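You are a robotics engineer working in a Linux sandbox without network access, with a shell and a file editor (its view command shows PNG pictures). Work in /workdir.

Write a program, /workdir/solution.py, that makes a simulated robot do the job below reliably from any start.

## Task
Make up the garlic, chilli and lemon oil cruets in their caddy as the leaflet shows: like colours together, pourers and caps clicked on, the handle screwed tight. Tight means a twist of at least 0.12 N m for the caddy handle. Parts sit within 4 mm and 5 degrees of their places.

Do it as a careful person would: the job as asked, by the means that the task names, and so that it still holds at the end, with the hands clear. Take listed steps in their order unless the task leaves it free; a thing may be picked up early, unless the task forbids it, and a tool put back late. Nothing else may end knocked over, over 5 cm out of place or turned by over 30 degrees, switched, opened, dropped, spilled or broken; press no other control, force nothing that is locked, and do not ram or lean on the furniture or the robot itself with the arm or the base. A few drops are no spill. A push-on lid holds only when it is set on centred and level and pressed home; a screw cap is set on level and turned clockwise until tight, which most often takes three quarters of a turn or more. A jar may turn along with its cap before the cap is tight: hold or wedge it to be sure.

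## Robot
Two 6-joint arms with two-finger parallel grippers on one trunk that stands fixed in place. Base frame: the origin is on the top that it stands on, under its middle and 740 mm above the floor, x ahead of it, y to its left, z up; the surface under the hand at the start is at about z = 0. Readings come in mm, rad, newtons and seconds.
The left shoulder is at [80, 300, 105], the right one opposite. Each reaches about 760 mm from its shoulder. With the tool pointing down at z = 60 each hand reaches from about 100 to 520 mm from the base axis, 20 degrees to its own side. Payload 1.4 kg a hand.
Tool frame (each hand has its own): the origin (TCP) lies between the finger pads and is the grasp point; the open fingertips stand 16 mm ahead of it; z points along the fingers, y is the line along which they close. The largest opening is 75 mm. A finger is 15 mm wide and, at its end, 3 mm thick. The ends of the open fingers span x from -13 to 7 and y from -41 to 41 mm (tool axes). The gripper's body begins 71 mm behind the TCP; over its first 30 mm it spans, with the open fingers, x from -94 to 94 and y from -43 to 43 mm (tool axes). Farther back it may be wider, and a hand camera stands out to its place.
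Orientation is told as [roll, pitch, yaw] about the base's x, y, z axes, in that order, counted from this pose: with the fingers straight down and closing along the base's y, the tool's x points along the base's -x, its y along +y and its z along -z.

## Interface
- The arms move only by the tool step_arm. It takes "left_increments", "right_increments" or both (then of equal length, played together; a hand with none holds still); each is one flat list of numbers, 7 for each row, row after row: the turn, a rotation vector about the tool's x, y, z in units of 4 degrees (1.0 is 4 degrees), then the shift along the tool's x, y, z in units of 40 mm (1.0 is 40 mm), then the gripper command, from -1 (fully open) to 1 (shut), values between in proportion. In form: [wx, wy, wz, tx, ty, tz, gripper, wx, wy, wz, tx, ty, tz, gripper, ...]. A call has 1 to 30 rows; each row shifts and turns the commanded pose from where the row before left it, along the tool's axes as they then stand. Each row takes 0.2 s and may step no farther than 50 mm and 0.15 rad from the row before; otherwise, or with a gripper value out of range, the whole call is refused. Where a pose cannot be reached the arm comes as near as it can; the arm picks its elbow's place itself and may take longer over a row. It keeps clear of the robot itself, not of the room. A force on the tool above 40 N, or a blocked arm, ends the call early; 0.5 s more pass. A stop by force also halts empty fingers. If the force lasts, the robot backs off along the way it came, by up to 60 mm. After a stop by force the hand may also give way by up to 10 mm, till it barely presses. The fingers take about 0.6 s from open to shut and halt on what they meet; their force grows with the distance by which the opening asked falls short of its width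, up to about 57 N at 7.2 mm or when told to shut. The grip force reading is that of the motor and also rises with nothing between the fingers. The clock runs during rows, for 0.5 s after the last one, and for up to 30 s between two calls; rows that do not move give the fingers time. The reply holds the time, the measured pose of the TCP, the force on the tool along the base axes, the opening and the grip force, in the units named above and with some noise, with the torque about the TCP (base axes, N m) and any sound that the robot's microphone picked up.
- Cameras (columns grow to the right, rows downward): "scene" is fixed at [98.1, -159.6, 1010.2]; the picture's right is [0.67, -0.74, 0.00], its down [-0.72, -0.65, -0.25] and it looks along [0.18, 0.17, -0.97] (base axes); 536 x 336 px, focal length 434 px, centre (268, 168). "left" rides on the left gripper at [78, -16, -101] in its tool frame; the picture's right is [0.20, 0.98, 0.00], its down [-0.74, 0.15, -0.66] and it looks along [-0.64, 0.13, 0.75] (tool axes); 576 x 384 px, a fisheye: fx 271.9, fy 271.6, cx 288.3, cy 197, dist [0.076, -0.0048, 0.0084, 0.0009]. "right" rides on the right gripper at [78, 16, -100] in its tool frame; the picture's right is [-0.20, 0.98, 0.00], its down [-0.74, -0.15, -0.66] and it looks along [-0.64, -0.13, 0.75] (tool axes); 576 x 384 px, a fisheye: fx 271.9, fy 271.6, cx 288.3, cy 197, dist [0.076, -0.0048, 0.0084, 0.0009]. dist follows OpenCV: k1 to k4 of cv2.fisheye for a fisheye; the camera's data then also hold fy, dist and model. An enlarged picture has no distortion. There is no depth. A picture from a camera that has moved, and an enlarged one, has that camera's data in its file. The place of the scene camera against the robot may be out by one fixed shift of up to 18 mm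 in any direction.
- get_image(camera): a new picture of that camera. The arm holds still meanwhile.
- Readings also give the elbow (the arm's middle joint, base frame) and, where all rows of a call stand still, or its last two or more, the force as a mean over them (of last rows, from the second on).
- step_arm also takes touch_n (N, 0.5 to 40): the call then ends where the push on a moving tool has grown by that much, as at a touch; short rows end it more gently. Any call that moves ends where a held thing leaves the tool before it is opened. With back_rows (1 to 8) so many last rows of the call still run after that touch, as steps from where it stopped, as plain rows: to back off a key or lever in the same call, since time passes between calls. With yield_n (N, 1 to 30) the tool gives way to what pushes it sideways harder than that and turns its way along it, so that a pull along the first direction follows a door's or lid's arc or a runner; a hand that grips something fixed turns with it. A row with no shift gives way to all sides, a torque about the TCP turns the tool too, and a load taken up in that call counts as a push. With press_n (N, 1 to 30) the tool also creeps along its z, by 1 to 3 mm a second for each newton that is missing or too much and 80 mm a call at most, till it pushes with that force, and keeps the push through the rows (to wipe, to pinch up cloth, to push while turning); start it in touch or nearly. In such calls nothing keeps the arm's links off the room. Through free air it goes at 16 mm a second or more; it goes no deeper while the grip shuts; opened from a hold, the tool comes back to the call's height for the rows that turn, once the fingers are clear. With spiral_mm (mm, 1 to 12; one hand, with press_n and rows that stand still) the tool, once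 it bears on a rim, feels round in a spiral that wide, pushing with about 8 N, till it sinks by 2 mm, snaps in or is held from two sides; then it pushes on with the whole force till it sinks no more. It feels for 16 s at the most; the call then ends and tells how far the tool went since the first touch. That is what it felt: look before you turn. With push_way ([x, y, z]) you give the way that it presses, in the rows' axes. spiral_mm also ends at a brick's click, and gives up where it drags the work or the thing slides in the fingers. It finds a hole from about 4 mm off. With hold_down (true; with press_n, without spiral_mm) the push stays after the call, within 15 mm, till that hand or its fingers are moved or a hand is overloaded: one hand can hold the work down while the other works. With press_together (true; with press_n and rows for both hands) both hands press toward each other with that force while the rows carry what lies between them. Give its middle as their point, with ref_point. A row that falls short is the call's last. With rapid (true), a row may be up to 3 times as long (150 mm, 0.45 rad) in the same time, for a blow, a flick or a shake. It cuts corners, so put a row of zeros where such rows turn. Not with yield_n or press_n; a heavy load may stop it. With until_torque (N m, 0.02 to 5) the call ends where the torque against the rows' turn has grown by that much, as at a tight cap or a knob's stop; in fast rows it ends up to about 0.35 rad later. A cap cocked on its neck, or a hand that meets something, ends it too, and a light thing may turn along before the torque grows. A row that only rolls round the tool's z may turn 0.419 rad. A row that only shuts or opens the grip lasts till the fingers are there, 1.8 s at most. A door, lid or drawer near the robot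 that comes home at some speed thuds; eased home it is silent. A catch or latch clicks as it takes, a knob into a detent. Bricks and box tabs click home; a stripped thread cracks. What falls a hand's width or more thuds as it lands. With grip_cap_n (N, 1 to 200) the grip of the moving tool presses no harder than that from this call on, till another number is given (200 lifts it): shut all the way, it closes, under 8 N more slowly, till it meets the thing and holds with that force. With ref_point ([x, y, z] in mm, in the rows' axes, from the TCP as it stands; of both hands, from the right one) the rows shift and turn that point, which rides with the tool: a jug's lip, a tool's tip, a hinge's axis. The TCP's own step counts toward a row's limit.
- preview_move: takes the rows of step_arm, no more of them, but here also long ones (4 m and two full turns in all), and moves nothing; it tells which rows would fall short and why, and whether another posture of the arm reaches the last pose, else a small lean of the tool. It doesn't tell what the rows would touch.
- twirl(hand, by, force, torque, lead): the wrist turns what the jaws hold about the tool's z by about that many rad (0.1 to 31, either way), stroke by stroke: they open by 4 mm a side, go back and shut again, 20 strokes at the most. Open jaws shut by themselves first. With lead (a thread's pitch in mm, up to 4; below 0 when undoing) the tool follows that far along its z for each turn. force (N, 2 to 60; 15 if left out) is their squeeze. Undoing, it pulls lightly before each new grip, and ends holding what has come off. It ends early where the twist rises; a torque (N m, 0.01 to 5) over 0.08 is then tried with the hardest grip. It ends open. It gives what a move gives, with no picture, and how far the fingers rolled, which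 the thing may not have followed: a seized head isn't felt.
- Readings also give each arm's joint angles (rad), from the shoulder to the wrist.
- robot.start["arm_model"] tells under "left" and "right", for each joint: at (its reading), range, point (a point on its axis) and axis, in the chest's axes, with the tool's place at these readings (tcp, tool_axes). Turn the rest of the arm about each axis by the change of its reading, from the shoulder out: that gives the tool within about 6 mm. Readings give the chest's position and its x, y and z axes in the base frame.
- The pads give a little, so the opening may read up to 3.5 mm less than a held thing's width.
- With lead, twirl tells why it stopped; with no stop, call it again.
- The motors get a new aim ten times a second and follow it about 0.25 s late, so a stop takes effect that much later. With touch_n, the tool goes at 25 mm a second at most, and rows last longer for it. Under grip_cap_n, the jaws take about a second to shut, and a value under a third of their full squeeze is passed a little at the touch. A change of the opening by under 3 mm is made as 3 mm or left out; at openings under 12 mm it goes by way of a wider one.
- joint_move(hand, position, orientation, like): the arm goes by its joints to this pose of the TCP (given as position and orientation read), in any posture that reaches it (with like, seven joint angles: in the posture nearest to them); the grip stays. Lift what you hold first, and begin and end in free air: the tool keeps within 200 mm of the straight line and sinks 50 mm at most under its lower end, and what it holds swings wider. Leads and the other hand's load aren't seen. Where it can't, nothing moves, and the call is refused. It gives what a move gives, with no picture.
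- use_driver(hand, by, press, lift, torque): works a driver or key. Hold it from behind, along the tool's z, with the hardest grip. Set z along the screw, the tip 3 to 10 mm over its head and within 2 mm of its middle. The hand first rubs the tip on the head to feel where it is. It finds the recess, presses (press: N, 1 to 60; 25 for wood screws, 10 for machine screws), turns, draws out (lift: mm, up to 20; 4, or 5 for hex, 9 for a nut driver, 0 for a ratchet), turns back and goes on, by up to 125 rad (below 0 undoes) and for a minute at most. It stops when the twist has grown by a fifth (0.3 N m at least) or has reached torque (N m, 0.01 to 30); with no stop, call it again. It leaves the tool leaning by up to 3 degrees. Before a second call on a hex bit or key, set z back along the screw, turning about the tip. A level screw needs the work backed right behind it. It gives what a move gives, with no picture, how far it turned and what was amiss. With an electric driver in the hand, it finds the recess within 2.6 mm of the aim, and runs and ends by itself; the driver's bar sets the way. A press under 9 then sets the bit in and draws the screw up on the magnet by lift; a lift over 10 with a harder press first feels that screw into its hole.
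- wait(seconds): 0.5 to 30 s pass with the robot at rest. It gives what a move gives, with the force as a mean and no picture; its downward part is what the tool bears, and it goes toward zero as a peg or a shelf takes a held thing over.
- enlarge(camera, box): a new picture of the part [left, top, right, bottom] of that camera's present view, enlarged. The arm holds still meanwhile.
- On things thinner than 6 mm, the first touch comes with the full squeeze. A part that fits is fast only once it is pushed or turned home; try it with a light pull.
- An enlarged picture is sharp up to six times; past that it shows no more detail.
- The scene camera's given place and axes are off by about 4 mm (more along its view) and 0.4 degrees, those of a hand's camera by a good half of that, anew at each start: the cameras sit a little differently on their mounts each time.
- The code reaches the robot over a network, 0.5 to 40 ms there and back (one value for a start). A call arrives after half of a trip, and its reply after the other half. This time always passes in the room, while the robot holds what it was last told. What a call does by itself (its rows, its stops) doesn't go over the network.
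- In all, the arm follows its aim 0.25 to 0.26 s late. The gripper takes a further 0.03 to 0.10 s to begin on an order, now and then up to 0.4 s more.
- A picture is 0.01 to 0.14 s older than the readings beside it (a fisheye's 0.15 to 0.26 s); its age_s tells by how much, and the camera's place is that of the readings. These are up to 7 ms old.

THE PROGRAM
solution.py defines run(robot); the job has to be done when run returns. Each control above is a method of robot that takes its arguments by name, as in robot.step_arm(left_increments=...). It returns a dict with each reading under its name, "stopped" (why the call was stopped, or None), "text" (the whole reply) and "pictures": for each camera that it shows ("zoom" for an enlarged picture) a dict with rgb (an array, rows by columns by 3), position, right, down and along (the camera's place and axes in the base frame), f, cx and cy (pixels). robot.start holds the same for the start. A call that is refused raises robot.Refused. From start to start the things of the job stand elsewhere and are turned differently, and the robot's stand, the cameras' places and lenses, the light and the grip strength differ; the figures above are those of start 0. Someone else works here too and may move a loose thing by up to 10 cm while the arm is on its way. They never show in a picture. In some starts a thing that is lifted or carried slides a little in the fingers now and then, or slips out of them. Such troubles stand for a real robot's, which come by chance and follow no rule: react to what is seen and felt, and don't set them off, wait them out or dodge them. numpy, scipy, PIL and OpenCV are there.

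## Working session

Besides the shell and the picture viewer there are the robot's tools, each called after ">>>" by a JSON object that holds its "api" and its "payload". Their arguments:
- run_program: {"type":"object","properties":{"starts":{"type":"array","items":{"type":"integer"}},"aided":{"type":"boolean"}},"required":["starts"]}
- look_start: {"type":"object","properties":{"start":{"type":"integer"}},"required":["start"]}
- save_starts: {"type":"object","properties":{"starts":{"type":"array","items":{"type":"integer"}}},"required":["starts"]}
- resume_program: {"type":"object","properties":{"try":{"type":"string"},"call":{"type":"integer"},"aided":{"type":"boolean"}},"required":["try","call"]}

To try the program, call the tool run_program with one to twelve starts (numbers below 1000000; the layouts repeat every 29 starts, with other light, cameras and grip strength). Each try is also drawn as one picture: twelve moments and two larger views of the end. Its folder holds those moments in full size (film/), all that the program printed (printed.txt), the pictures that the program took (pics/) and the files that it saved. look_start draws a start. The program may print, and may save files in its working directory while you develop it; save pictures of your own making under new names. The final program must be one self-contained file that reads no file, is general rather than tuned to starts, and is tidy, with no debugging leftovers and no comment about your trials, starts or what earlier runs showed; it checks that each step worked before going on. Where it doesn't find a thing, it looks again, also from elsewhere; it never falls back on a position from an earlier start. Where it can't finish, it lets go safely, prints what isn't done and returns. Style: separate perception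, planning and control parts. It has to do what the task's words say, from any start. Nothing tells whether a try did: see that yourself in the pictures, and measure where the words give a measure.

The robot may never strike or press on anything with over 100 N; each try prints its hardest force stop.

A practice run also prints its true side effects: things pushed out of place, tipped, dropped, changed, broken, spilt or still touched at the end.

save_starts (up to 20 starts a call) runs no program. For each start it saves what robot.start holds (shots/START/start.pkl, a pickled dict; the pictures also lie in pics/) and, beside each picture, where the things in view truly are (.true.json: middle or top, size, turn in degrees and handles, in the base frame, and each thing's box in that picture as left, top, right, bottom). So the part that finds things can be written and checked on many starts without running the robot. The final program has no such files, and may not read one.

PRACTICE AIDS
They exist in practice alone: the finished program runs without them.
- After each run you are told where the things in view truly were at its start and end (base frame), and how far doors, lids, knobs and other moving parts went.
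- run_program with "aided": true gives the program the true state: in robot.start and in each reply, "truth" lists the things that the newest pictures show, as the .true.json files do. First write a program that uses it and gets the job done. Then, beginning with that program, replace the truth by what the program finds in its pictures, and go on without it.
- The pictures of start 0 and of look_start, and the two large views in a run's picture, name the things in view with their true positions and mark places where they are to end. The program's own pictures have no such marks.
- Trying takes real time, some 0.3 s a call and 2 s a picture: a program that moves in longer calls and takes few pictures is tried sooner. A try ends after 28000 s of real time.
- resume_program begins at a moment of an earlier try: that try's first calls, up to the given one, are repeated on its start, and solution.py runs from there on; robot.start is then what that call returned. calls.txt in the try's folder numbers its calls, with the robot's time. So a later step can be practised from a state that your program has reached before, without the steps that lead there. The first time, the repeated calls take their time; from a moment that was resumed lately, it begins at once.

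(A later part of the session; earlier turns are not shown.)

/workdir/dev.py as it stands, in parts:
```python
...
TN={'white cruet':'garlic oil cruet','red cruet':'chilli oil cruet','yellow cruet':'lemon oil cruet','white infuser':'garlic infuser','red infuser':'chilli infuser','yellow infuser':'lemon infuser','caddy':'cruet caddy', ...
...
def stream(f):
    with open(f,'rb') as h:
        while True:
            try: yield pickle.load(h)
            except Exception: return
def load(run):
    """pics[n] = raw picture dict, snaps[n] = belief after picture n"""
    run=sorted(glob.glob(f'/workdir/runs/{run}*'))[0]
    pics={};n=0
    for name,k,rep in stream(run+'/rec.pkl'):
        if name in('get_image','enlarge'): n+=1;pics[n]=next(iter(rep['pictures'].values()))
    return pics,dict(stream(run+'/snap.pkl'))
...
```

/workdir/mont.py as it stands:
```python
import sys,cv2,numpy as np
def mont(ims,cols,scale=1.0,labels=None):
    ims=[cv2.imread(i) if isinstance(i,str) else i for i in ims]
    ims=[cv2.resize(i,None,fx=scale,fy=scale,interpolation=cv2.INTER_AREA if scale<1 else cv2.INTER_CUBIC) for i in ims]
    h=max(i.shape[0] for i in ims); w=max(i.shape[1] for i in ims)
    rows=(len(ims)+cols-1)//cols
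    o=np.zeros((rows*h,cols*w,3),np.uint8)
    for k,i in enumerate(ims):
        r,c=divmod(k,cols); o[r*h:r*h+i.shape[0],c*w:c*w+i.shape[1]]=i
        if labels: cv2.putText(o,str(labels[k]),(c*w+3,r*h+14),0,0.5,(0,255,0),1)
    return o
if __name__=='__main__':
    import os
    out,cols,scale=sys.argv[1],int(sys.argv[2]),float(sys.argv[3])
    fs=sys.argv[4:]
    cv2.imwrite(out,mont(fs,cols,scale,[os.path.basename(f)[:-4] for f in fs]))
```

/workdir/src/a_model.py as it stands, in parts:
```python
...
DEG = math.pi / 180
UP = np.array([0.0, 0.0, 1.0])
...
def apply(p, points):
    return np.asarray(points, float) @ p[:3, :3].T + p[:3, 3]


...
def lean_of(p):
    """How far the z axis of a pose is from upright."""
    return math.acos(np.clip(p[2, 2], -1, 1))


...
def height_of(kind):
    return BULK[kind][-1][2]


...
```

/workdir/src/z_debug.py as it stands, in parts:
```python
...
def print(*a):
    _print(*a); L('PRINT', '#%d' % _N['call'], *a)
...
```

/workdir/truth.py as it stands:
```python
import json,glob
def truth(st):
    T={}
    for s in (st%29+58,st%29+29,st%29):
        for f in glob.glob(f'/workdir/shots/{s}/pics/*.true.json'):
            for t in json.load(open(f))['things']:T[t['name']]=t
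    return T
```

```bash
cd /workdir && sed -n 1,330p src/e_plan.py
```

```text
# ======================================================================
# Planning: room for the arm
# ======================================================================

def finger_points():
    """Points on one finger, closed to the middle, as (x, y, z, radius)."""
    rows = []
    for z in (16, 11, 5, -2, -10, -19, -29, -40, -50, -60):
        back = -8 - 0.9 * (16 - z)
        thick = np.interp(-z, [-15, 12, 24, 60], [3, 7.7, 12.4, 27])
        rows += [(x, y, z, 0) for x in np.linspace(back, 6.5, 2 + int((6.5 - back) / 12))
                 for y in (0, thick)]
    return np.array(rows)


FINGER_POINTS = finger_points()
HAND_BALLS = np.array(
    [(x, y, -72, 13) for x in (-80, -60, -40, -20, 0) for y in (-52, -31, -10, 10, 31, 52)]
    + [(x, y, -60, 8) for x in (-90, -78) for y in (-38, -25, -12, 0, 12, 25, 38)]
    + [(-44, 0, z, 36) for z in (-105, -135, -165)] + [(x, 0, -122, 13) for x in (5, 25, 45, 62)])
CAMERA_BALL = np.array([85, 18, -110, 24])
HAND_BOXES = [(-8, (8, 32), -12, 20), (-30, (30, 50), -60, -12), (-40, (48, 58), -90, -55),
              (-44, (30, 30), -205, -90), (50, (55, 36), -140, -82)]
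UPPER_ARM_RADIUS = 48.0
WALL = 660.0


def hand_balls(side, opening):
    """The hand in its tool's frame, as balls."""
    finger = FINGER_POINTS + [0, opening / 2, 0, 0]
    return np.vstack([finger, finger * [1, -1, 1, 1], HAND_BALLS,
                      CAMERA_BALL * [1, -1 if side == "left" else 1, 1, 1]])


def part_balls(kind, where):
    """A part with this pose, as balls along its axis."""
    rows = []
    for radius, foot, top in BULK[kind]:
        for z in np.linspace(foot, top, 2 + int((top - foot) / 12)):
            rows += [(*apply(where, radius * level(k * math.pi / 4) + UP * z), 0) for k in range(8)]
    return np.array(rows)


def moved(balls, by):
    return np.column_stack([apply(by, balls[:, :3]), balls[:, 3]])


def link_balls(points):
    """The arm from its shoulder to its wrist, as balls; points are its joints."""
    shares = np.linspace(0, 1, 6)[:, None]
    middles = np.vstack([a + shares * (b - a) for a, b in zip(points[1:4], points[2:5])])
    return np.column_stack([middles, np.repeat([45, 45, 40], 6)])


def gap_to_line(balls, a, b):
    """How far the balls stay from the stretch between two points."""
    shares = np.clip((balls[:, :3] - a) @ (b - a) / norm(b - a) ** 2, 0, 1)[:, None]
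    return (np.linalg.norm(balls[:, :3] - a - shares * (b - a), axis=1) - balls[:, 3]).min()


class Obstacles:
    """Upright boxes with rounded corners, each in a frame of its own."""

    def __init__(self):
        self.frames, self.sizes = np.zeros((0, 4, 4)), np.zeros((0, 5))

    def add(self, where, radius, foot, top, half=(0, 0)):
        self.frames = np.concatenate([self.frames, inverse(where)[None]])
        self.sizes = np.vstack([self.sizes, [*half, radius, foot, top]])

    def add_part(self, part):
        if part.kind == "tray":
            for k in range(4):
                half = np.abs(level((k + 1) * math.pi / 2)[:2]) * (TRAY_HALF - 2)
                middle = level(k * math.pi / 2) * [*TRAY_HALF - 2, 0]
                self.add(part.pose @ pose(middle), 1, -10, TRAY_RIM, half)
            return
        for radius, foot, top in BULK[part.kind]:
            self.add(part.pose, radius, foot, top)

    def add_feet(self, belief):
        """The foot of each arm, and the room over its plate that the robot keeps clear of."""
        for tool in belief.tools.values():
            foot = tool.kinematics.base * [1, 1, 0]
            self.add(pose(foot), 56, 0, 170)
            self.add(pose(foot), 9, 0, 76, (34, 100))

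    def gaps(self, balls):
        """How far each ball stays from the nearest obstacle."""
        local = balls[:, :3] @ self.frames[:, :3, :3].transpose(0, 2, 1) + self.frames[:, None, :3, 3]
        sizes = self.sizes[:, None]
        out = np.maximum(np.abs(local[..., :2]) - sizes[..., :2], 0)
        beside = np.hypot(out[..., 0], out[..., 1]) - sizes[..., 2]
        above = np.maximum(sizes[..., 3] - local[..., 2], local[..., 2] - sizes[..., 4])
        apart = np.where((beside > 0) & (above > 0), np.hypot(beside, above),
                         np.maximum(beside, above))
        return apart.min(axis=0) - balls[:, 3]


def parking_joints(kinematics):
    """A posture high up and out of the way on the arm's own side."""
    azimuth = 0.45 * np.sign(kinematics.base[1])
    place = kinematics.base * [1, 1, 0] + 190 * level(azimuth) + UP * 300
    return kinematics.solve(pose(place, tool_rotation(azimuth, 50 * DEG)))


class Room:
    """What one arm has to keep clear of, and how much room it has in a posture.

    With alone, the other arm is taken to be parked, wherever it is now.
    """

    JOINT_MARGIN = 2.5 * DEG

    def __init__(self, belief, side, without=(), alone=False):
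        self.belief, self.tool = belief, belief.tools[side]
        self.kinematics = self.tool.kinematics
        self.things, self.feet, self.rim = Obstacles(), Obstacles(), Obstacles()
        self.feet.add_feet(belief)
        self.rim.add_part(belief.tray)
        self.add_fixtures()
        other = belief.tools[other_side(side)]
        self.add_arm(other.kinematics, parking_joints(other.kinematics) if alone else other.joints)
        for part in belief.found_parts():
            if part not in without and part.root is not self.tool:
                self.things.add_part(part)
        held = belief.held_by(self.tool)
        self.load = np.zeros((0, 4)) if held is None else part_balls(held.kind, held.local)

    def add_fixtures(self):
        """The table, the camera's pole, the wall, and what stands behind and beyond the tray."""
        add, tray = self.things.add, self.belief.tray
        add(pose(), 5000, -500, -2)
        add(pose(), 55, 0, 1000)
        add(pose([WALL + 100, 0, 0]), 0, 0, 1000, (100, 2000))
        if tray.known:
            x, y, _ = tray.middle
            add(tray.pose, 0, -10, TRAY_FLOOR - 2, TRAY_HALF)
            add(pose([x + 345, y - 75, 0], rot([0, 0.3, 0])), 0, -100, 340, (191, 250))
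            add(pose([400, y - 600, 0]), 0, 0, 70, (500, 300))
        else:
            add(pose([620, -280, 0], rot([0, 0.3, 0])), 0, -100, 340, (191, 400))

    def add_arm(self, kinematics, joints):
        tool, points, _ = kinematics.chain(joints)
        for a, b in zip([points[0] * [1, 1, 0], *points[1:4]], points[1:5]):
            self.things.add(pose(a, rot_onto(UP, unit(b - a))), 60, -40, norm(b - a) + 40)
        for x, half, foot, top in HAND_BOXES:
            self.things.add(tool @ pose([x, 0, 0]), 10, foot, top, half)

    def cover_unknown(self, top):
        """Takes the whole table to be filled up to this height."""
        self.things.add(pose([600, 0, 0]), 0, -100, top, (460, 900))

    def joints(self, tool):
        """The true joint angles for a tool pose, and their least margin; None if out of reach."""
        joints = self.kinematics.solve(tool)
        if joints is None:
            return None, -1.0
        margin = self.margin(joints)
        return (joints if margin > self.JOINT_MARGIN else None), margin

    def tilted(self, tool, step):
        """The posture for a tool pose, tilted outward as far as the wrist needs it, or None."""
        axis = np.cross(level(heading_of(tool[:3, 3] - self.kinematics.base)), UP)
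        postures = (self.joints(turned(tool, axis * tilt, tool[:3, 3]))[0]
                    for tilt in np.arange(0, 61 * DEG, step))
        return next((joints for joints in postures if joints is not None), None)

    def margin(self, joints):
        """How far the joints are from their limits; only a close call is reckoned in full."""
        low, high = self.kinematics.limits.T
        for rounds in (0, 1):
            read = self.tool.joints_to_read(joints, rounds)
            margin = min((read - low).min(), (high - read).min(), read[2] - 28 * DEG)
            if not -2 * DEG < margin < 10 * DEG:
                break
        return margin

    def gap(self, joints, opening, loaded=True):
        """The least gap between the arm, with what it holds, and anything else."""
        tool, points, _ = self.kinematics.chain(joints)
        hand = hand_balls(self.tool.side, opening)
        if loaded:
            hand = np.vstack([hand, self.load])
        hand = moved(hand, tool)
        return min(self.things.gaps(np.vstack([hand, link_balls(points)])).min(),
                   self.feet.gaps(hand).min(), gap_to_line(hand, *points[1:3]) - UPPER_ARM_RADIUS,
                   self.tool.gap_to(joints, self.tool.barred))

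    def pinches_rim(self, tool, width):
        """Whether the fingers would meet the tray's rim as they close to this width."""
        tips = FINGER_POINTS[FINGER_POINTS[:, 2] > 0]
        swept = [(tips + [0, width / 2 + out, 0, 0]) * [1, way, 1, 1]
                 for out in (0, 2.5, 5) for way in (1, -1)]
        return self.rim.gaps(moved(np.vstack(swept), tool)).min() < 1.5

    def sight_gap(self, tool, target, spare):
        """How widely the camera's line of sight passes things, but for its last stretch."""
        eye = apply(tool, self.tool.camera.local[:3, 3])
        steps = np.arange(spare, max(norm(eye - target), spare + 1), 8.0)[:, None]
        line = target + steps * unit(eye - target)
        return self.things.gaps(np.column_stack([line, np.zeros(len(line))])).min()

    # ---- paths

    def leg_is_free(self, a, b, opening, needed):
        """Whether the straight way between two postures keeps the gap that needed asks for."""
        share = 0.0
        length = np.abs(b - a) @ JOINT_LEVERS + 1
        while share < 1:
            joints = a + share * (b - a)
            gap = self.gap(joints, opening)
            spare = gap - needed(joints)
            if spare < 0:
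                return False
            share += max(spare, 12) / length
        return True

    def path(self, goal, opening):
        """Postures that lead from the present one to goal, as roomily as can be; None if none do."""
        ways = [(14, 0, self.raised), (10, 40, self.raised), (6, 90, self.raised),
                (6, 90, self.roomier)]
        return next(filter(None, (self.route(goal, opening, *way) for way in ways)), None)

    def route(self, goal, opening, margin, grace, stops_near):
        """A way to goal whose gaps widen to the margin, from so far beyond its ends on."""
        start = self.tool.joints
        ends = [(self.kinematics.chain(q)[0][:3, 3], self.gap(q, opening)) for q in (start, goal)]

        def needed(joints):
            here = self.kinematics.chain(joints)[0][:3, 3]
            return min(margin, *(gap - 1.5 + 0.12 * max(0, norm(here - end) - grace)
                                 for end, gap in ends))

        def length(route):
            return sum(np.abs(b - a) @ [5, 4, 3, 2, 1.5, 1] for a, b in zip(route[:-1], route[1:]))

        ways_out, ways_in = ([None, *stops_near(end, opening, needed)] for end in (start, goal))
        routes = [[q for q in (start, a, middle, b, goal) if q is not None]
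                  for middle in (None, parking_joints(self.kinematics))
                  for a in ways_out for b in ways_in]
        known = {}
        for route in sorted(routes, key=length):
            legs = list(zip(route[:-1], route[1:]))
            if any(known.get((id(a), id(b))) is False for a, b in legs):
                continue
            for a, b in legs[::2] + legs[1::2]:
                if (id(a), id(b)) not in known:
                    known[id(a), id(b)] = self.leg_is_free(a, b, opening, needed)
                if not known[id(a), id(b)]:
                    break
            else:
                return route[1:]
        return None

    def roomier(self, joints, opening, needed):
        """The roomiest of many postures, drawn at random, that a free way leads to from here."""
        draw = np.random.default_rng(0).normal
        near = [joints + draw(size=6) * reach / JOINT_LEVERS for reach in np.linspace(20, 150, 600)]
        near = sorted((q for q in near if self.margin(q) > self.JOINT_MARGIN),
                      key=lambda q: -self.gap(q, opening))
        return itertools.islice(
            (q for q in near if self.leg_is_free(joints, q, opening, needed)), 12)

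    def raised(self, start, opening, needed):
        """Free postures above this one."""
        tool = self.kinematics.chain(start)[0]
        outward = level(heading_of(tool[:3, 3] - self.kinematics.base))
        postures = (self.tilted(shifted(tool, UP * rise - outward * back), 10 * DEG)
                    for rise in (35, 75, 120, 180, 240) for back in (0, 70))
        return [q for q in postures if q is not None and self.gap(q, opening) > needed(q)]


# ======================================================================
# Planning: grasps and views
# ======================================================================

# A way to hold a part: the tool's pose in the part's frame, the part's width there,
# and the turns of that pose about the part's axis that are worth a try.
Hold = namedtuple("Hold", "cost grasp width turns")
# A way to take a part: the arm, the hold's pose and width, the opening to come with,
# the least gap allowed on the way, how high above the part the hand first stops to
# look, the rests on the table that the part may be brought to (None if it goes to
# its seat), and the tool's pose over that place.
Pick = namedtuple("Pick", "cost side grasp width opening gap rise rests end",
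                  defaults=(None, None))
# A pose on the table in which a part may be left, and the cost of going on from there.
Rest = namedtuple("Rest", "cost pose")
# A way to put a part down: the tool's poses from the end back to where it comes from.
Placing = namedtuple("Placing", "cost way")
LEAST_GAP = 3.0
HOVER = 14.0


@contextmanager
def supposing(part, where):
    """Lets a part rest in this pose for the time being."""
    before = part.parent, part.local
    part.parent, part.local = None, where
    try:
        yield
    finally:
        part.parent, part.local = before


def grasp_at(height, tilt, reach):
    """The tool's pose on a part: tilted from its axis, the tips reaching so far past the axis."""
    rotation = tool_rotation(0, tilt)
    return pose(UP * height - rotation @ [-1, 0, FINGERTIP - reach], rotation)


def usual_grasp(kind, tilt, reach):
    """The grasp that is as low on a part as it may be when the part is put in its place."""
    grasp = grasp_at(0, tilt, reach)
    tips = apply(grasp, [(-5.6, 0, FINGERTIP), (5.6, 0, FINGERTIP)])
    return shifted(grasp, UP * (HANDLING[kind].lowest - tips[:, 2].min()))


def reach_for_depth(tilt, depth):
    """The reach with which a fingertip's leading corner lies so deep beyond a part's axis."""
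    return (depth - 5.6 * abs(math.cos(tilt))) / max(abs(math.sin(tilt)), 0.4)


def downward_in(where):
    """The heading, in a part's own frame, of the side that faces down."""
    return heading_of(-where[2, :3])
```

```bash
cd /workdir && ls -l --time-style=full-iso runs/038_start281 | head -20; ls -lt --time-style=full-iso runs/038_start281/pics | sed -n '2p;$p'; ls runs/038_start281/pics | wc -l; uptime; ps aux --sort=-%cpu | head -5 | cut -c1-200; df -h /workdir | tail -1
```

```text
total 1804
-rw-r--r-- 1 agent agent   14688 1970-01-01 00:00:00.000000000 +0000 calls.txt
drwxr-xr-x 2 agent agent    4096 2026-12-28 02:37:58.196292438 +0000 film
-rw-r--r-- 1 agent agent 1666924 1970-01-01 00:00:00.000000000 +0000 film.png
drwxr-xr-x 2 agent agent   12288 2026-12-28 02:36:38.350484175 +0000 pics
-rw-r--r-- 1 agent agent     117 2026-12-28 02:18:25.000345125 +0000 printed.txt
-rw-r--r-- 1 agent agent  139505 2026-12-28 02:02:10.547810283 +0000 solution.py
-rw-r--r-- 1 agent agent    269 1970-01-01 00:00:00.000000000 +0000 000_left.json
-rw-r--r-- 1 agent agent 286475 1970-01-01 00:00:00.000000000 +0000 762_right.png
292
 02:39:28 up 16:55,  0 users,  load average: 0.11, 0.08, 0.14
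USER       PID %CPU %MEM    VSZ   RSS TTY      STAT START   TIME COMMAND
root         1  0.4  0.3  67564 15156 ?        S<Ll Dec27   4:54 /process_api --firecracker-init --addr 0.0.0.0:2024 --max-ws-buffer-size 32768 --block-local-connections --log-vsock-port 5002 --contro
root     10366  0.4  0.0      0     0 ?        I    Dec27   1:19 [kdamond.0]
root        53  0.0  0.0      0     0 ?        S    Dec27   0:47 [kswapd0]
/dev/vda        252G   12G   71G  14% /
```

```bash
cd /workdir && sed -n 330,660p src/e_plan.py
```

```text
def spun(angle):
    return pose(rotation=rot(UP * angle))


class Planner:
    """Chooses arms, grasps, places to put things and places to look from."""

    HEADINGS = np.arange(0, 360, 15) * DEG
    TILTS = np.array([20, 25, 15, 30, 10, 35, 40, 45, 50, 0, -10, -20]) * DEG
    STEEP_TILTS = np.array([55, 50, 45, 60, 65, 40, 30, 20, 10]) * DEG
    PITCHES = np.array([0, 15, -15, 30, -30, 45, -45]) * DEG
    DEPTHS = [(0, 8), (0.2, 6), (1.4, 3.5), (4, 2)]
    ROLLS = np.array([0, 20, -20, 40, -40]) * DEG
    SKEWS = np.array([0, 8, -8, 16, -16]) * DEG
    AWKWARD = 9.0

    def __init__(self, belief):
        self.belief = belief
        self.random = np.random.default_rng(0)

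    @staticmethod
    def posture_cost(room, tools):
        """How awkward the tool poses are for the arm; None if one is out of reach."""
        cost = 0.0
        for tool in tools:
            joints, margin = room.joints(tool)
            if joints is None:
                return None
            cost = max(cost, 3 * ramp(margin, 14 * DEG, 2 * DEG) ** 2
                       + 0.25 * (joints[4] - math.pi / 2) ** 2 + 0.08 * joints[5] ** 2)
        return cost

    @staticmethod
    def crowding_cost(room, tools, opening, least, limit):
        """The cost of coming near things at these poses; None if too near or beyond limit."""
        cost = 0.0
        for tool in tools:
            gap = room.gap(room.kinematics.solve(tool), opening, False) if limit > 0 else -math.inf
            cost = max(cost, 0.15 * max(0, 7.5 - gap) ** 2)
            if gap < least or cost >= limit:
                return None
        return cost

    def station(self, room, options, openings, least, limit):
        """The cheapest of the options (cost, tool poses, point to see) with one of the openings.

        Each opening comes with its cost. Gives (cost, index, opening), or None if
        none costs less than limit.
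        """
        ranked = []
        for index, (cost, tools, _) in enumerate(options):
            awkward = self.posture_cost(room, tools) if cost < limit else None
            if awkward is not None:
                ranked.append((cost + awkward, index))
        best = None
        for cost, index in sorted(ranked):
            if cost >= limit:
                break
            _, tools, target = options[index]
            cost += 1.5 * ramp(room.sight_gap(tools[0], target, 38), 10, -10)
            for extra, opening in openings:
                crowding = self.crowding_cost(room, tools, opening, least, limit - cost - extra)
                if crowding is not None:
                    limit = cost + extra + crowding
                    best = limit, index, opening
        return best

    # ---- putting down

    def ways_to_seat(self, room, part, grasp):
        """The handle comes in sideways between two cruets, the other parts from above."""
        handling, seat = HANDLING[part.kind], self.belief.seat_pose(part)
        top = UP * (handling.clear + HOVER)
        tracks = [[0 * top, top / 3, 2 * top / 3, top]]
        if part.kind == "handle":
            gaps = [seat[:3, :3] @ -unit(ring_place(colour) * [1, 1, 0]) for colour in COLOURS]
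            tracks = [[0 * top, top, top + 50 * gap, top + 105 * gap] for gap in gaps]
            tracks = [track for track in tracks if room.things.gaps(
                part_balls(part.kind, shifted(seat, track[-1]))).min() > 8]
        for track, heading in itertools.product(tracks, self.HEADINGS):
            yield (0, [shifted(seat @ spun(heading) @ grasp, shift) for shift in track],
                   apply(seat, UP * handling.entry))

    def ways_to_rest(self, part, grasp, rests):
        """A squat part may be let go leaning, where the hand could not stand it upright."""
        most = HANDLING[part.kind].rights
        for rest in rests:
            lying, floor = lean_of(rest.pose) > 25 * DEG, lowest_of(part.kind, rest.pose)
            fingers_down = downward_in(rest.pose) - heading_of(grasp[:3, 2]) if lying else 0
            for share in (0,) if lying or not most else (0, -0.4, 0.4, -0.7, 0.7, -1, 1):
                lean = pose(rotation=rot(grasp[:3, 1] * share * most))
                for turn in self.HEADINGS + fingers_down:
                    end = set_on(part.kind, rest.pose @ spun(turn) @ lean, floor)
                    if (end @ grasp)[2, 2] < -0.3:
                        yield (rest.cost + 2 * share ** 2,
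                               [shifted(end @ grasp, UP * up) for up in (0, 20, 45)], end[:3, 3])

    def placing(self, room, part, grasp, width, rests, limit=math.inf):
        """The best way to bring a part in this grasp to one of the rests, or else its seat."""
        options = list(self.ways_to_seat(room, part, grasp) if rests is None
                       else self.ways_to_rest(part, grasp, rests))
        best = self.station(room, options, [(0, width + 10)], LEAST_GAP, limit)
        return best and Placing(best[0], options[best[1]][1])

    def clutter(self, part):
        """What a part left on the table has to stay clear of; the handle may lie across a rim."""
        things, rims = Obstacles(), part.kind != "handle"
        if rims:
            things.add(pose(self.belief.cruet_tray), CRUET_TRAY_RADIUS, 0, TRAY_RIM)
        things.add_feet(self.belief)
        for other in self.belief.found_parts():
            if other is not part and (rims or other.kind != "tray"):
                things.add_part(other)
        return things

    def free_spots(self, part, count):
        """Some clear spots between the middles of the trays, the roomiest and handiest first."""
        belief, chosen = self.belief, []
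        x, y = np.meshgrid(np.arange(130, 481, 10.0),
                           np.arange(belief.tray.middle[1] - 60, belief.cruet_tray[1], 10))
        spots = np.column_stack([x.ravel(), y.ravel(), np.zeros(x.size)])
        spots[:, 2] = belief.floor_heights(spots)
        gaps = self.clutter(part).gaps(np.column_stack([spots + UP * 4, np.zeros(len(spots))]))
        merits = (np.minimum(gaps, 80) - 0.03 * np.linalg.norm(spots - part.middle, axis=1)
                  - 0.5 * np.maximum(0, np.abs(spots[:, 0] - 265) - 75))
        merits[gaps < width_of(part.kind) / 2 + 14] = -math.inf
        while len(chosen) < count and merits.max() > -math.inf:
            chosen.append(spots[merits.argmax()])
            merits[np.linalg.norm(spots - chosen[-1], axis=1) < 45] = -math.inf
        return chosen

    def lying_poses(self, part):
        """Poses of the part on its side, at free spots and turned every way."""
        things = self.clutter(part)
        poses = (lying_pose(part.kind, spot, heading)
                 for spot in self.free_spots(part, 6) for heading in self.HEADINGS[::2])
        return [where for where in poses if things.gaps(part_balls(part.kind, where)).min() > 7]

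    def useful_rests(self, part, poses, onward_rests, count):
        """The first few of the poses from which the part can be taken on."""
        rests = []
        for where in poses:
            with supposing(part, where):
                onward = self.pick(part, onward_rests)
            if onward:
                rests.append(Rest(onward.cost, where))
            if len(rests) == count:
                break
        return [rest._replace(cost=rest.cost - min(r.cost for r in rests)) for rest in rests]

    def any_rests(self, part):
        """Rests for a held part that cannot be brought to where it was meant to go."""
        rests = []
        if part.kind != "handle":
            rests += [Rest(0, pose(spot)) for spot in self.free_spots(part, 5)]
        if part.kind != "cruet" or not part.upright:
            rests += [Rest(6, where) for where in self.lying_poses(part)]
        return rests

    @staticmethod
    def stroke(room, tool, axis):
        """How far the hand can swing about the handle: counter-clockwise, and clockwise."""
        ends, opening = [], HANDLING["handle"].width + 12
        for way in (1, -1):
            angle = 0.0
            while angle < 80 * DEG:
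                joints, margin = room.joints(turned(tool, UP * way * (angle + 4 * DEG), axis))
                if margin < 5 * DEG or room.gap(joints, opening, False) < 5:
                    break
                angle += 4 * DEG
            ends.append(angle)
        return ends

    # ---- picking up

    def holds(self, part, to_lay):
        """Holds that suit the way the part rests; there are more if it is only to be laid down."""
        kind, width, lean = part.kind, HANDLING[part.kind].width, lean_of(part.pose)
        if part.upright:
            best_tilt = (10 if HANDLING[kind].push else 20) * DEG
            for tilt in self.TILTS:
                yield Hold(4 * (tilt - best_tilt) ** 2, usual_grasp(kind, tilt, 7), width,
                           self.HEADINGS)
            return
        for (cost, depth), way in itertools.product(self.DEPTHS, (1, -1)):
            turns = downward_in(part.pose) + (way < 0) * math.pi + self.ROLLS
            if lean > 160 * DEG:
                turns = self.HEADINGS
            for tilt in way * self.STEEP_TILTS[np.abs(self.STEEP_TILTS - lean) < 55 * DEG]:
                grasp = usual_grasp(kind, tilt, reach_for_depth(tilt, depth))
                yield Hold(cost, grasp, width, turns)
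                if kind == "cap":
                    yield Hold(cost + 1.5, shifted(grasp, UP * 4), width, turns)
            for (extra, height, across), pitch in itertools.product(OTHER_HOLDS[kind] * to_lay,
                                                                    self.PITCHES):
                tilt = way * min(lean + pitch, 150 * DEG)
                grasp = grasp_at(height, tilt, reach_for_depth(tilt, depth))
                yield Hold(cost + extra, grasp, across, turns)
        if to_lay and kind == "cap":
            yield from self.holds_by_ends(part)

    def holds_by_ends(self, part):
        """Holds of a lying cap by its ends; some are askew or off its axis, to keep off a rim."""
        for skew, off, (cost, depth), way in itertools.product(
                self.SKEWS, (0, 3.5, -3.5), self.DEPTHS, (1, -1)):
            grasp = (pose(head_of(part.kind), rot([way * math.pi / 2, 0, 0]))
                     @ grasp_at(0, math.pi / 2, depth) @ pose([off, 0, 0], rot(UP * skew)))
            width = height_of(part.kind) + 10 * abs(skew)
            yield Hold(1 + cost + 5 * abs(skew) + 0.2 * abs(off), grasp, width,
                       downward_in(part.pose) + self.PITCHES)

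    def picking(self, room, part, hold, gap, limit):
        """The best way for one arm to come at a part for this hold, or None."""
        height = hold.grasp[2, 3]
        rise = max(45.0, height_of(part.kind) - height + 30) if part.upright else 45.0
        grasps = [spun(turn) @ hold.grasp for turn in hold.turns]
        grasps = [grasp for grasp in grasps if not room.pinches_rim(part.pose @ grasp, hold.width)]
        options = [(0 if part.upright else 4 * (part.pose @ grasp)[2, 1] ** 2,
                    [shifted(part.pose @ grasp, UP * up) for up in (0, 10, 25, rise)],
                    apply(part.pose, UP * height)) for grasp in grasps]
        snug = hold.width + 5 * (part.kind == "infuser")
        best = self.station(room, options, [(0, snug + 16), (0.5, snug + 11), (1.5, snug + 7)],
                            gap, limit)
        return best and Pick(best[0], room.tool.side, grasps[best[1]], hold.width, best[2], gap, rise)

    def pick(self, part, rests, gap=LEAST_GAP):
        """The best pick after which the same hand can bring the part to a rest or its seat."""
        best, to_lay = None, bool(rests) and lean_of(rests[0].pose) > 25 * DEG
        for side in SIDES:
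            room, room_after = (Room(self.belief, side, gone, alone=True) for gone in ([], [part]))
            for hold in self.holds(part, to_lay):
                limit = (best.cost if best else math.inf) - hold.cost
                pick = limit > 0 and self.picking(room, part, hold, gap, limit)
                placing = pick and self.placing(room_after, part, pick.grasp, hold.width, rests,
                                                limit - pick.cost)
                if placing:
                    best = pick._replace(cost=hold.cost + pick.cost + placing.cost, rests=rests,
                                         end=placing.way[-1])
        return best

    def still_fits(self, part, plan):
        """Whether a pick can be made, now that more is known of where things are."""
        room, tool = Room(self.belief, plan.side), part.pose @ plan.grasp
        joints, _ = room.joints(tool)
        return (joints is not None and room.gap(joints, plan.opening) > plan.gap - 1.5
                and not room.pinches_rim(shifted(tool, 1.5 * UP), plan.width))

    def next_pick(self, part, urgent):
        """The pick that gets a part on: to its seat if it can, else to a better rest.

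        A fallen part that has to be pressed home is stood up first. One that lies
        awkwardly is first laid down elsewhere. Tight gaps do only if it is urgent.
        """
        must_stand = not part.upright and HANDLING[part.kind].push > 0
        onward, pick = None, None if must_stand else self.pick(part, None)
        if must_stand or part.upright and pick is None and part.kind != "handle":
            onward = self.useful_rests(part, map(pose, self.free_spots(part, 12)), None, 4)
            pick = self.pick(part, onward)
        if pick and (part.upright or pick.cost < self.AWKWARD * (1 + part.rested)):
            return pick
        laid = [] if part.upright else self.useful_rests(part, self.lying_poses(part), onward, 8)
        pick = self.pick(part, laid) or pick
        if pick is None and urgent:
            return self.pick(part, onward, 0) or self.pick(part, laid, 0)
        return pick

    # ---- views

    def high_postures(self, room, count):
        """Free postures, drawn at random, in which the camera looks down on the table."""
        draw, base = self.random.uniform, room.kinematics.base
        for _ in range(count):
            azimuth = draw(-1.5, 1.0) * np.sign(base[1])
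            place = base * [1, 1, 0] + draw(90, 450) * level(azimuth) + UP * draw(130, 330)
            rotation = tool_rotation(azimuth, draw(5, 45) * DEG) @ rot(UP * draw(-2, 2))
            rotation = rot(level(azimuth) * draw(-0.5, 0.5)) @ rotation
            joints, _ = room.joints(pose(place, rotation))
            if joints is not None:
                yield joints, pose(place, rotation)

    def sight_worth(self, tool, tool_pose, points, best_distance):
        """How well the camera would see each point from this tool pose, from 0 to 1."""
        camera = tool_pose @ tool.camera.local
        seen = apply(inverse(camera), points)
        uv, distance = tool.lens.project(seen), np.linalg.norm(seen, axis=1)
        inside = np.minimum(uv, tool.lens.size - uv).min(axis=1)
        steep = (camera[2, 3] - points[:, 2]) / distance
        hidden = gripper_hides(tool.opening, tool.camera.local[:3, 3],
                               apply(tool.camera.local, seen), 8)
        slanting = np.interp(steep, (0.25, 0.6, 0.85, 0.95), (0, 1, 1, 0.3))
        return (ramp(inside, 15, 45) * slanting * ~hidden * (seen[:, 2] > 0)
                * np.minimum(1, (best_distance / distance) ** 2))

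    def view(self, rooms, points, weights, like=None):
        """Arms and postures that would see most of the weighted points, best first.

        Postures near the one given as like are much preferred.
        """
        views = []
        for room in rooms:
            tool = room.tool
            for joints, tool_pose in self.high_postures(room, 500):
                worth = weights @ self.sight_worth(tool, tool_pose, points, 330)
                if like is not None:
                    worth *= math.exp(-np.abs(joints - like) @ [1.5, 1.5, 1, 1, 0.7, 0.5])
                views.append((worth * (1 - 0.03 * np.abs(joints - tool.joints).sum()), room, joints))
        views.sort(key=lambda view: -view[0])
        return ((room, joints) for _, room, joints in views
                if room.gap(joints, room.tool.opening) > 20)

    def close_view(self, room, sight, target, taken):
        """Free postures that see a target past all in sight, across the lines taken; best first."""
        tool, views = room.tool, []
        for joints, tool_pose in self.high_postures(room, 2500):
            line = unit(apply(tool_pose, tool.camera.local[:3, 3]) - target)
            fresh = min((1 - (line @ other) ** 2 for other in taken), default=1)
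            worth = self.sight_worth(tool, tool_pose, target[None], 220)[0] * (0.05 + fresh)
            if worth > 0:
                views.append((worth * (1 - 0.03 * np.abs(joints - tool.joints).sum()),
                              joints, tool_pose))
        views.sort(key=lambda view: -view[0])
        return (joints for _, joints, tool_pose in views
                if sight.sight_gap(tool_pose, target, 22) > 7 and room.gap(joints, tool.opening) > 20)
```

```bash
cd /workdir && for d in runs/03[2-8]_*; do a=$(stat -c %Y $d/solution.py); b=$(stat -c %Y $d/pics); c=$(stat -c %Y $d/film); n=$(wc -l < $d/calls.txt); echo "$d start $(date -d @$a +%H:%M) mins $(( (b-a)/60 )) film $(( (c-a)/60 )) calls $n"; done; grep -l dishcloth shots/*/pics/*scene*.true.json | sed 's/.pics.*//' | tr '\n' ' '
```

```text
runs/032_start225 start 20:33 mins 23 film 24 calls 542
runs/033_start225 start 20:59 mins 23 film 25 calls 700
runs/034_start203 start 21:32 mins 24 film 31 calls 503
runs/034_start204 start 21:32 mins 46 film 47 calls 703
runs/034_start206 start 21:32 mins 59 film 60 calls 780
runs/034_start209 start 21:32 mins 57 film 58 calls 780
runs/034_start211 start 21:32 mins 49 film 50 calls 681
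runs/034_start213 start 21:32 mins 56 film 58 calls 824
runs/034_start214 start 21:32 mins 23 film -29973452 calls 
runs/035_start232 start 00:08 mins 32 film 33 calls 737
runs/035_start243 start 00:08 mins 23 film 24 calls 189
runs/035_start244 start 00:08 mins 28 film 29 calls 695
runs/035_start245 start 00:08 mins 27 film 28 calls 694
runs/035_start247 start 00:08 mins 31 film 33 calls 721
runs/036_start243 start 01:23 mins 7 film 8 calls 172
runs/037_start16 start 01:32 mins 13 film 14 calls 87
runs/037_start17 start 01:32 mins 25 film 26 calls 159
runs/037_start18 start 01:32 mins 20 film 21 calls 331
runs/037_start19 start 01:32 mins 13 film 14 calls 137
runs/038_start281 start 02:02 mins 34 film 35 calls 710stat: cannot statx 'runs/034_start214/film': No such file or directory
bash: runs/034_start214/calls.txt: No such file or directory
```

```bash
cd /workdir && python3 mont.py m.png 3 0.62 runs/037_start16/ov/01[2-7].jpg runs/037_start17/ov/0{19,20,21}.jpg && grep -E "FIND|PIC" runs/037_start16/log.txt | sed -n '/PIC 12 /,$p' | cut -c1-170 | head -24
```

```text
#35 PIC 12 {'camera': 'left'}
    FIND white cruet False m0.44 t0.4 s0 v1.00 b0.0; m0.48 t0.4 s0 v1.00 b0.0; m0.46 t0.5 s0 v1.00 b0.0; 
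#37 PIC 13 {'camera': 'left'}
    FIND white cruet False m0.46 t1.7 s0 v0.97 b0.0; m0.47 t1.7 s0 v0.94 b0.0; m0.39 t0.9 s1 v0.97 b0.0; 
#39 PIC 14 {'camera': 'left'}
    FIND white cruet False m0.48 t0.6 s0 v0.97 b0.0; m0.49 t0.4 s0 v1.00 b0.0; m0.47 t0.5 s1 v1.00 b0.0; 
#41 PIC 15 {'camera': 'left'}
    FIND white cruet False m0.46 t1.4 s1 v1.00 b0.0; m0.44 t1.5 s0 v1.00 b0.0; m0.40 t1.0 s0 v0.98 b0.0; 
#44 PIC 16 {'camera': 'right'}
    FIND white cruet False m0.51 t0.7 s1 v0.97 b0.0; m0.62 t1.1 s0 v1.00 b0.0; m0.44 t0.7 s0 v0.69 b0.0; 
#46 PIC 17 {'camera': 'right'}
    FIND white cruet False m0.33 t1.7 s0 v1.00 b0.0; m0.53 t1.8 s1 v1.00 b0.0; m0.47 t1.6 s1 v1.00 b0.0; 
#49 PIC 18 {'camera': 'right'}
#52 PIC 19 {'camera': 'right'}
    FIND white cruet True m0.65 t0.1 s0 v0.25 b0.0; m0.39 t0.2 s1 v0.26 b0.0; m0.78 t1.5 s1 v0.97 b0.0; (array([460.8,  28.5,  60.5]), 'lean 117')
#55 PIC 20 {'camera': 'right'}
    FIND white cruet True m0.57 t0.9 s1 v0.47 b0.0; m0.54 t1.0 s0 v0.45 b0.0; m0.73 t1.3 s1 v0.56 b0.0; (array([383.6, 268.2,  37.6]), 'lean 94')
#59 PIC 21 {'camera': 'left'}
    FIND white cruet False m0.44 t1.6 s0 v1.00 b0.0; m0.51 t1.2 s0 v0.69 b0.0; m0.39 t1.1 s0 v0.68 b0.0; 
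#61 PIC 22 {'camera': 'left'}
    FIND white cruet True m0.36 t0.4 s1 v0.91 b0.0; m0.40 t0.4 s0 v0.95 b0.0; m0.73 t1.7 s0 v1.00 b0.0; (array([472.2,  38.8,  49.9]), 'lean 112')
#64 PIC 23 {'camera': 'right'}
    FIND white cruet True m0.27 t1.4 s0 v0.93 b0.0; m0.40 t1.5 s0 v0.96 b0.0; m0.67 t1.6 s1 v0.94 b0.0; (array([472.2,  59.8,  39.2]), 'lean 99')
#66 PIC 24 {'camera': 'right'}
```

View /workdir/m.png

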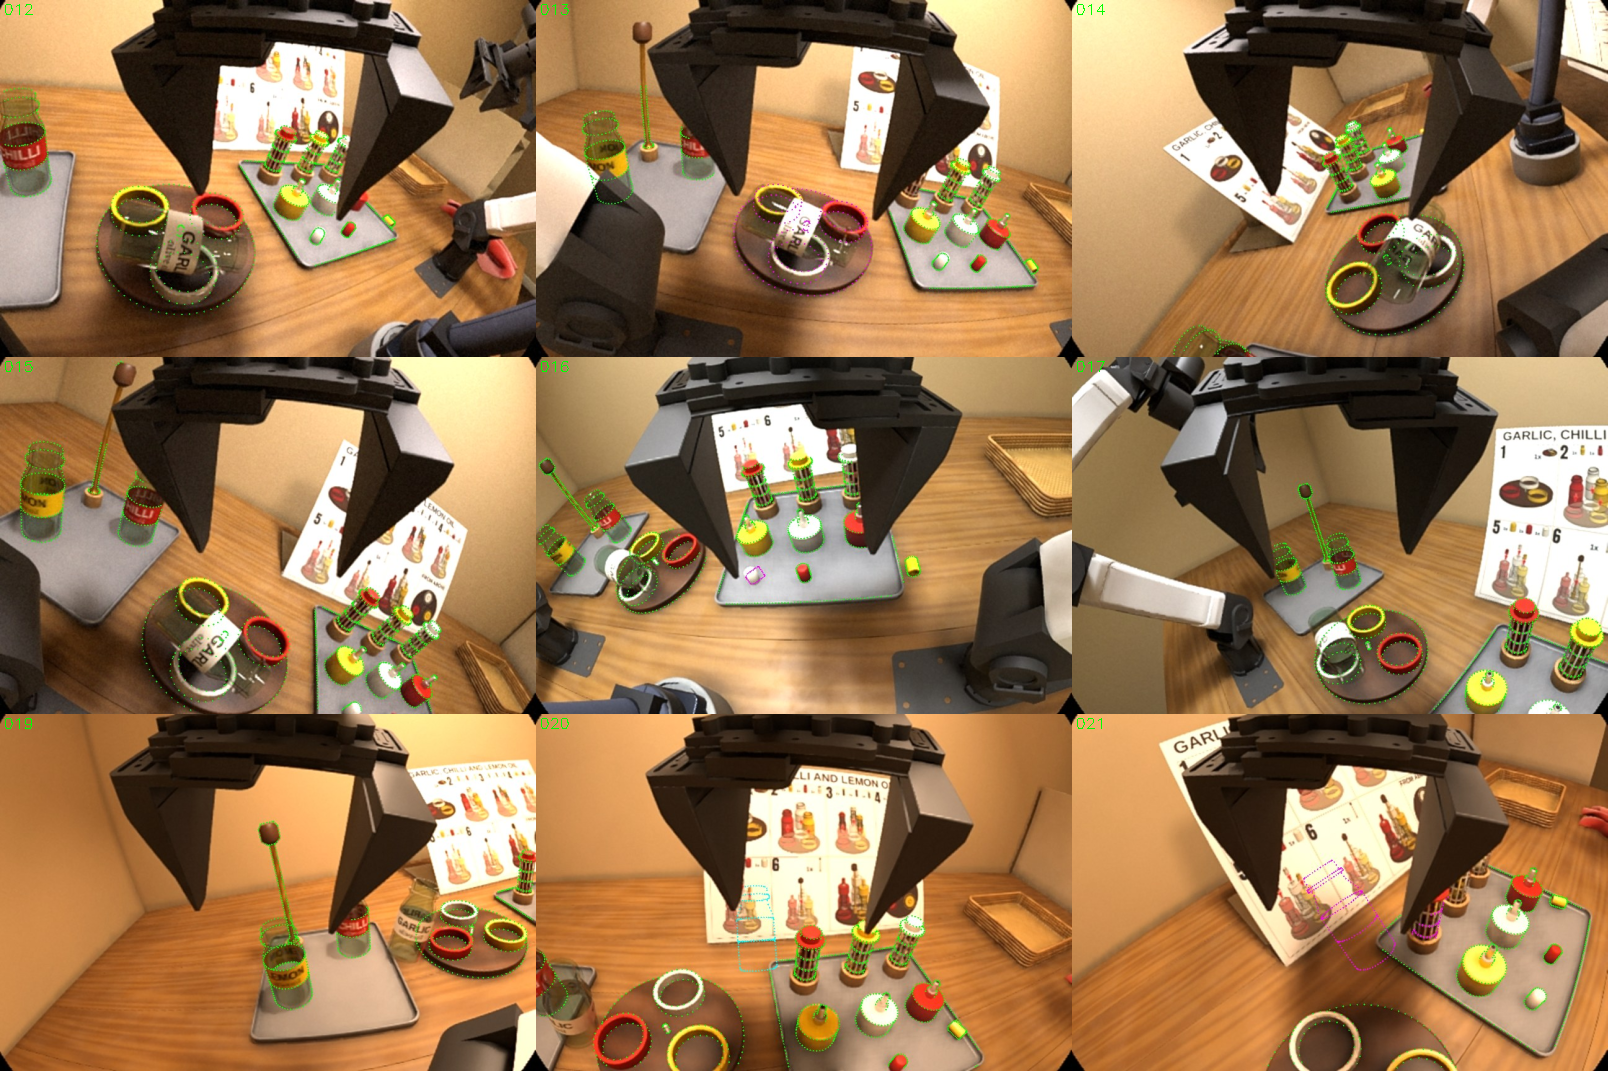

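```bash
cd /workdir && cat > t60.py <<'E'
from dev import *
for run,name in (('037_start16','garlic oil cruet'),('037_start17','garlic oil cruet'),('037_start18','chilli infuser'),('037_start19','chilli oil cruet')):
    last=None
    for n,k,rep in stream(f'runs/{run}/rec.pkl'):
        for t in rep.get('truth') or []:
            if isinstance(t,dict) and t['name']==name: last=t
    print(last)
E
OMP_NUM_THREADS=1 python3 t60.py; grep -l -E "slipped|DROP" runs/0[1-3]*/log.txt | while read f; do d=$(dirname $f); [ -f $d/snap.pkl ] && echo "$d $(grep -c -E 'slipped out' $f) $(grep -E 'slipped out' $f | sed 's/PRINT //; s/Trying again: the //; s/ slipped.*//' | tr '\n' ',')"; done
```

```text
{'name': 'garlic oil cruet', 'centre': [186.0, 161.0, 53.0], 'size': [52.0, 52.0, 115.0], 'yaw': 137.0, 'tilt': 97, 'foot_top_z': [16.0, 91.0]}
{'name': 'garlic oil cruet', 'centre': [325.0, 242.0, 62.0], 'size': [52.0, 52.0, 115.0], 'yaw': -123.0, 'tilt': 18, 'foot_top_z': [-4.0, 127.0]}
{'name': 'chilli infuser', 'centre': [424.0, -95.0, 26.0], 'size': [36.0, 36.0, 99.0], 'yaw': 102.0, 'tilt': 87, 'foot_top_z': [1.0, 51.0]}
{'name': 'chilli oil cruet', 'centre': [719.0, 309.0, 26.0], 'size': [52.0, 52.0, 115.0], 'yaw': -178.0, 'tilt': 90, 'foot_top_z': [-1.0, 54.0]}
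runs/024_start22 1 #240 yellow infuser,
runs/024_start30 1 #512 handle,
runs/026_start3 2 #68 red cruet,#155 white infuser,
runs/026_start6 5 #58 red cruet,#147 white infuser,#209 red infuser,#313 yellow infuser,#395 white pourer,
runs/028_start141 1 #26 white cruet,
runs/030_start205 1 #221 yellow infuser,
runs/030_start210 1 #34 white cruet,
runs/034_start206 1 #58 red cruet,
runs/035_start243 1 #75 red cruet,
runs/037_start16 1 #33 white cruet,
runs/037_start17 1 #40 white cruet,
runs/037_start18 5 #36 white cruet,#95 red cruet,#143 yellow cruet,#216 white infuser,#273 red infuser,
runs/037_start19 2 #30 white cruet,#86 red cruet,
```

```bash
cd /workdir && cat > t61.py <<'E'
# benchmark of search views after slips -> /tmp/slips.pkl
from dev import *
import re
cases=[]
for run in '024_start22 024_start30 026_start3 026_start6 028_start141 030_start205 030_start210 034_start206 035_start243 037_start16 037_start17 037_start18 037_start19'.split():
    lines=open(f'runs/{run}/log.txt').read().split('\n'); pics,snaps=load(run)
    start=next(stream(f'runs/{run}/rec.pkl'))[2]
    truths={}; c=0
    for n,k,rep in stream(f'runs/{run}/rec.pkl'):
        if n!='start': c+=1
        for t in rep.get('truth') or []:
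            if isinstance(t,dict): truths.setdefault(t['name'],[]).append((c,t))
    for i,l in enumerate(lines):
        m=re.match(r'PRINT #(\d+) Trying again: the (.*) slipped out',l)
        if not m: continue
        name=m[2]; call=int(m[1]); ns=[]; last=None; after=[]; picked=False
        for l2 in lines[:i]:
            m2=re.match(r'#(\d+) PIC (\d+)',l2)
            if m2: last=int(m2[2])
        for l2 in lines[i+1:]:
            if l2.startswith('== close_on') or 'Stopped' in l2: picked='close_on' in l2; break
            m2=re.match(r'#(\d+) PIC (\d+) (.*)',l2)
            if m2 and int(m2[2]) in snaps: (after if 'box' in m2[3] else ns).append(int(m2[2])); lastcall=int(m2[1])
        ns=ns[:12]
        ref=snaps[max(after)]['parts'].get(name) if picked and after else None
        t=[t for c,t in truths.get(TN[name],[]) if call<c<=lastcall]
        tr={k:[t for c,t in v if c<=lastcall][-1] for k,v in truths.items() if any(c<=lastcall for c,t in v)}
        cases.append(dict(run=run,name=name,call=call,start=start,ref=ref,truth=t[-1] if t else None,truths=tr,refsnap=snaps[max(after)] if ref is not None else None,views=[(n,pics[n],snaps[n]) for n in ns]))
        print(run,name,call,ns,picked,None if ref is None else (apply(ref,UP*height_of(name.split()[-1])/2).round(),round(lean_of(ref)/DEG)),t and (t[-1]['centre'],t[-1]['tilt'],t[-1]['yaw']))
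pickle.dump(cases,open('/tmp/slips.pkl','wb'))
E
OMP_NUM_THREADS=1 python3 t61.py; ls -la /tmp/slips.pkl
```

```text
024_start22 yellow infuser 240 [61, 62, 63, 64, 65, 66, 67, 68, 69, 70, 71, 72] False None ([332.0, -366.0, 31.0], 104, -89.0)
024_start30 handle 512 [126, 127, 128] True (array([379., 438., 113.]), 0) ([385.0, 435.0, 114.0], 0, -92.0)
026_start3 red cruet 68 [21, 22, 23, 24] True (array([394., 254.,  34.]), 97) ([389.0, 254.0, 35.0], 96, -21.0)
026_start3 white infuser 155 [44, 45, 46, 47, 48, 49, 50, 51] True (array([ 368., -147.,   33.]), 109) ([366.0, -146.0, 33.0], 108, -161.0)
026_start6 red cruet 58 [18, 19, 20, 21, 22] True (array([240., 382.,  30.]), 90) ([242.0, 376.0, 30.0], 90, -164.0)
026_start6 white infuser 147 [43, 44, 45] True (array([ 405., -170.,   54.]), 0) ([390.0, -180.0, 54.0], 0, -77.0)
026_start6 red infuser 209 [59, 60, 61] True (array([423.,  54.,  22.]), 98) ([415.0, 42.0, 22.0], 97, -7.0)
026_start6 yellow infuser 313 [86, 87, 88, 89, 90, 91, 92] True (array([335., -65.,  21.]), 87) ([323.0, -75.0, 20.0], 87, -112.0)
026_start6 white pourer 395 [107, 108, 109, 110, 111, 112] True (array([335., -80.,  28.]), 90) ([322.0, -90.0, 28.0], 90, -155.0)
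028_start141 white cruet 26 [11, 12, 13, 14, 15, 16, 17, 18] True (array([126., 153.,  26.]), 90) []
030_start205 yellow infuser 221 [63, 64, 65] True (array([ 322., -133.,   61.]), 34) []
030_start210 white cruet 34 [11, 12, 13] True (array([268., 247.,  62.]), 0) []
034_start206 red cruet 58 [18, 19, 20, 21, 22] True (array([111., 130.,  26.]), 90) []
035_start243 red cruet 75 [25, 26, 27, 28, 29, 30, 31, 32, 33, 34, 35, 36] False None []
037_start16 white cruet 33 [12, 13, 14, 15, 16, 17, 18, 19, 20, 21, 22, 23] False None ([186.0, 161.0, 53.0], 97, 137.0)
037_start17 white cruet 40 [16, 17, 18, 19, 20, 21, 22, 23, 24, 25, 26, 27] False None ([325.0, 242.0, 62.0], 18, -123.0)
037_start18 white cruet 36 [12, 13, 14, 15, 16, 17] True (array([239., 142.,  28.]), 98) ([232.0, 137.0, 28.0], 99, -38.0)
037_start18 red cruet 95 [29, 30, 31] True (array([409., 248.,  61.]), 0) ([399.0, 243.0, 62.0], 0, -80.0)
037_start18 yellow cruet 143 [43, 44, 45] True (array([335., 136.,  27.]), 93) ([326.0, 132.0, 27.0], 93, 145.0)
037_start18 white infuser 216 [66, 67, 68] True (array([ 391., -282.,   53.]), 0) ([390.0, -280.0, 54.0], 0, -90.0)
037_start18 red infuser 273 [80, 81, 82, 83, 84, 85, 86, 87, 88, 89, 90, 91] False None ([424.0, -95.0, 26.0], 87, 102.0)
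037_start19 white cruet 30 [12, 13, 14, 15] True (array([264., 333.,  62.]), 0) ([251.0, 339.0, 62.0], 0, -92.0)
037_start19 red cruet 86 [27, 28, 29, 30, 31, 32, 33, 34, 35, 36, 37, 38] False None ([719.0, 309.0, 26.0], 90, -178.0)
-rw-r--r-- 1 agent agent 124025049 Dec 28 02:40 /tmp/slips.pkl
```

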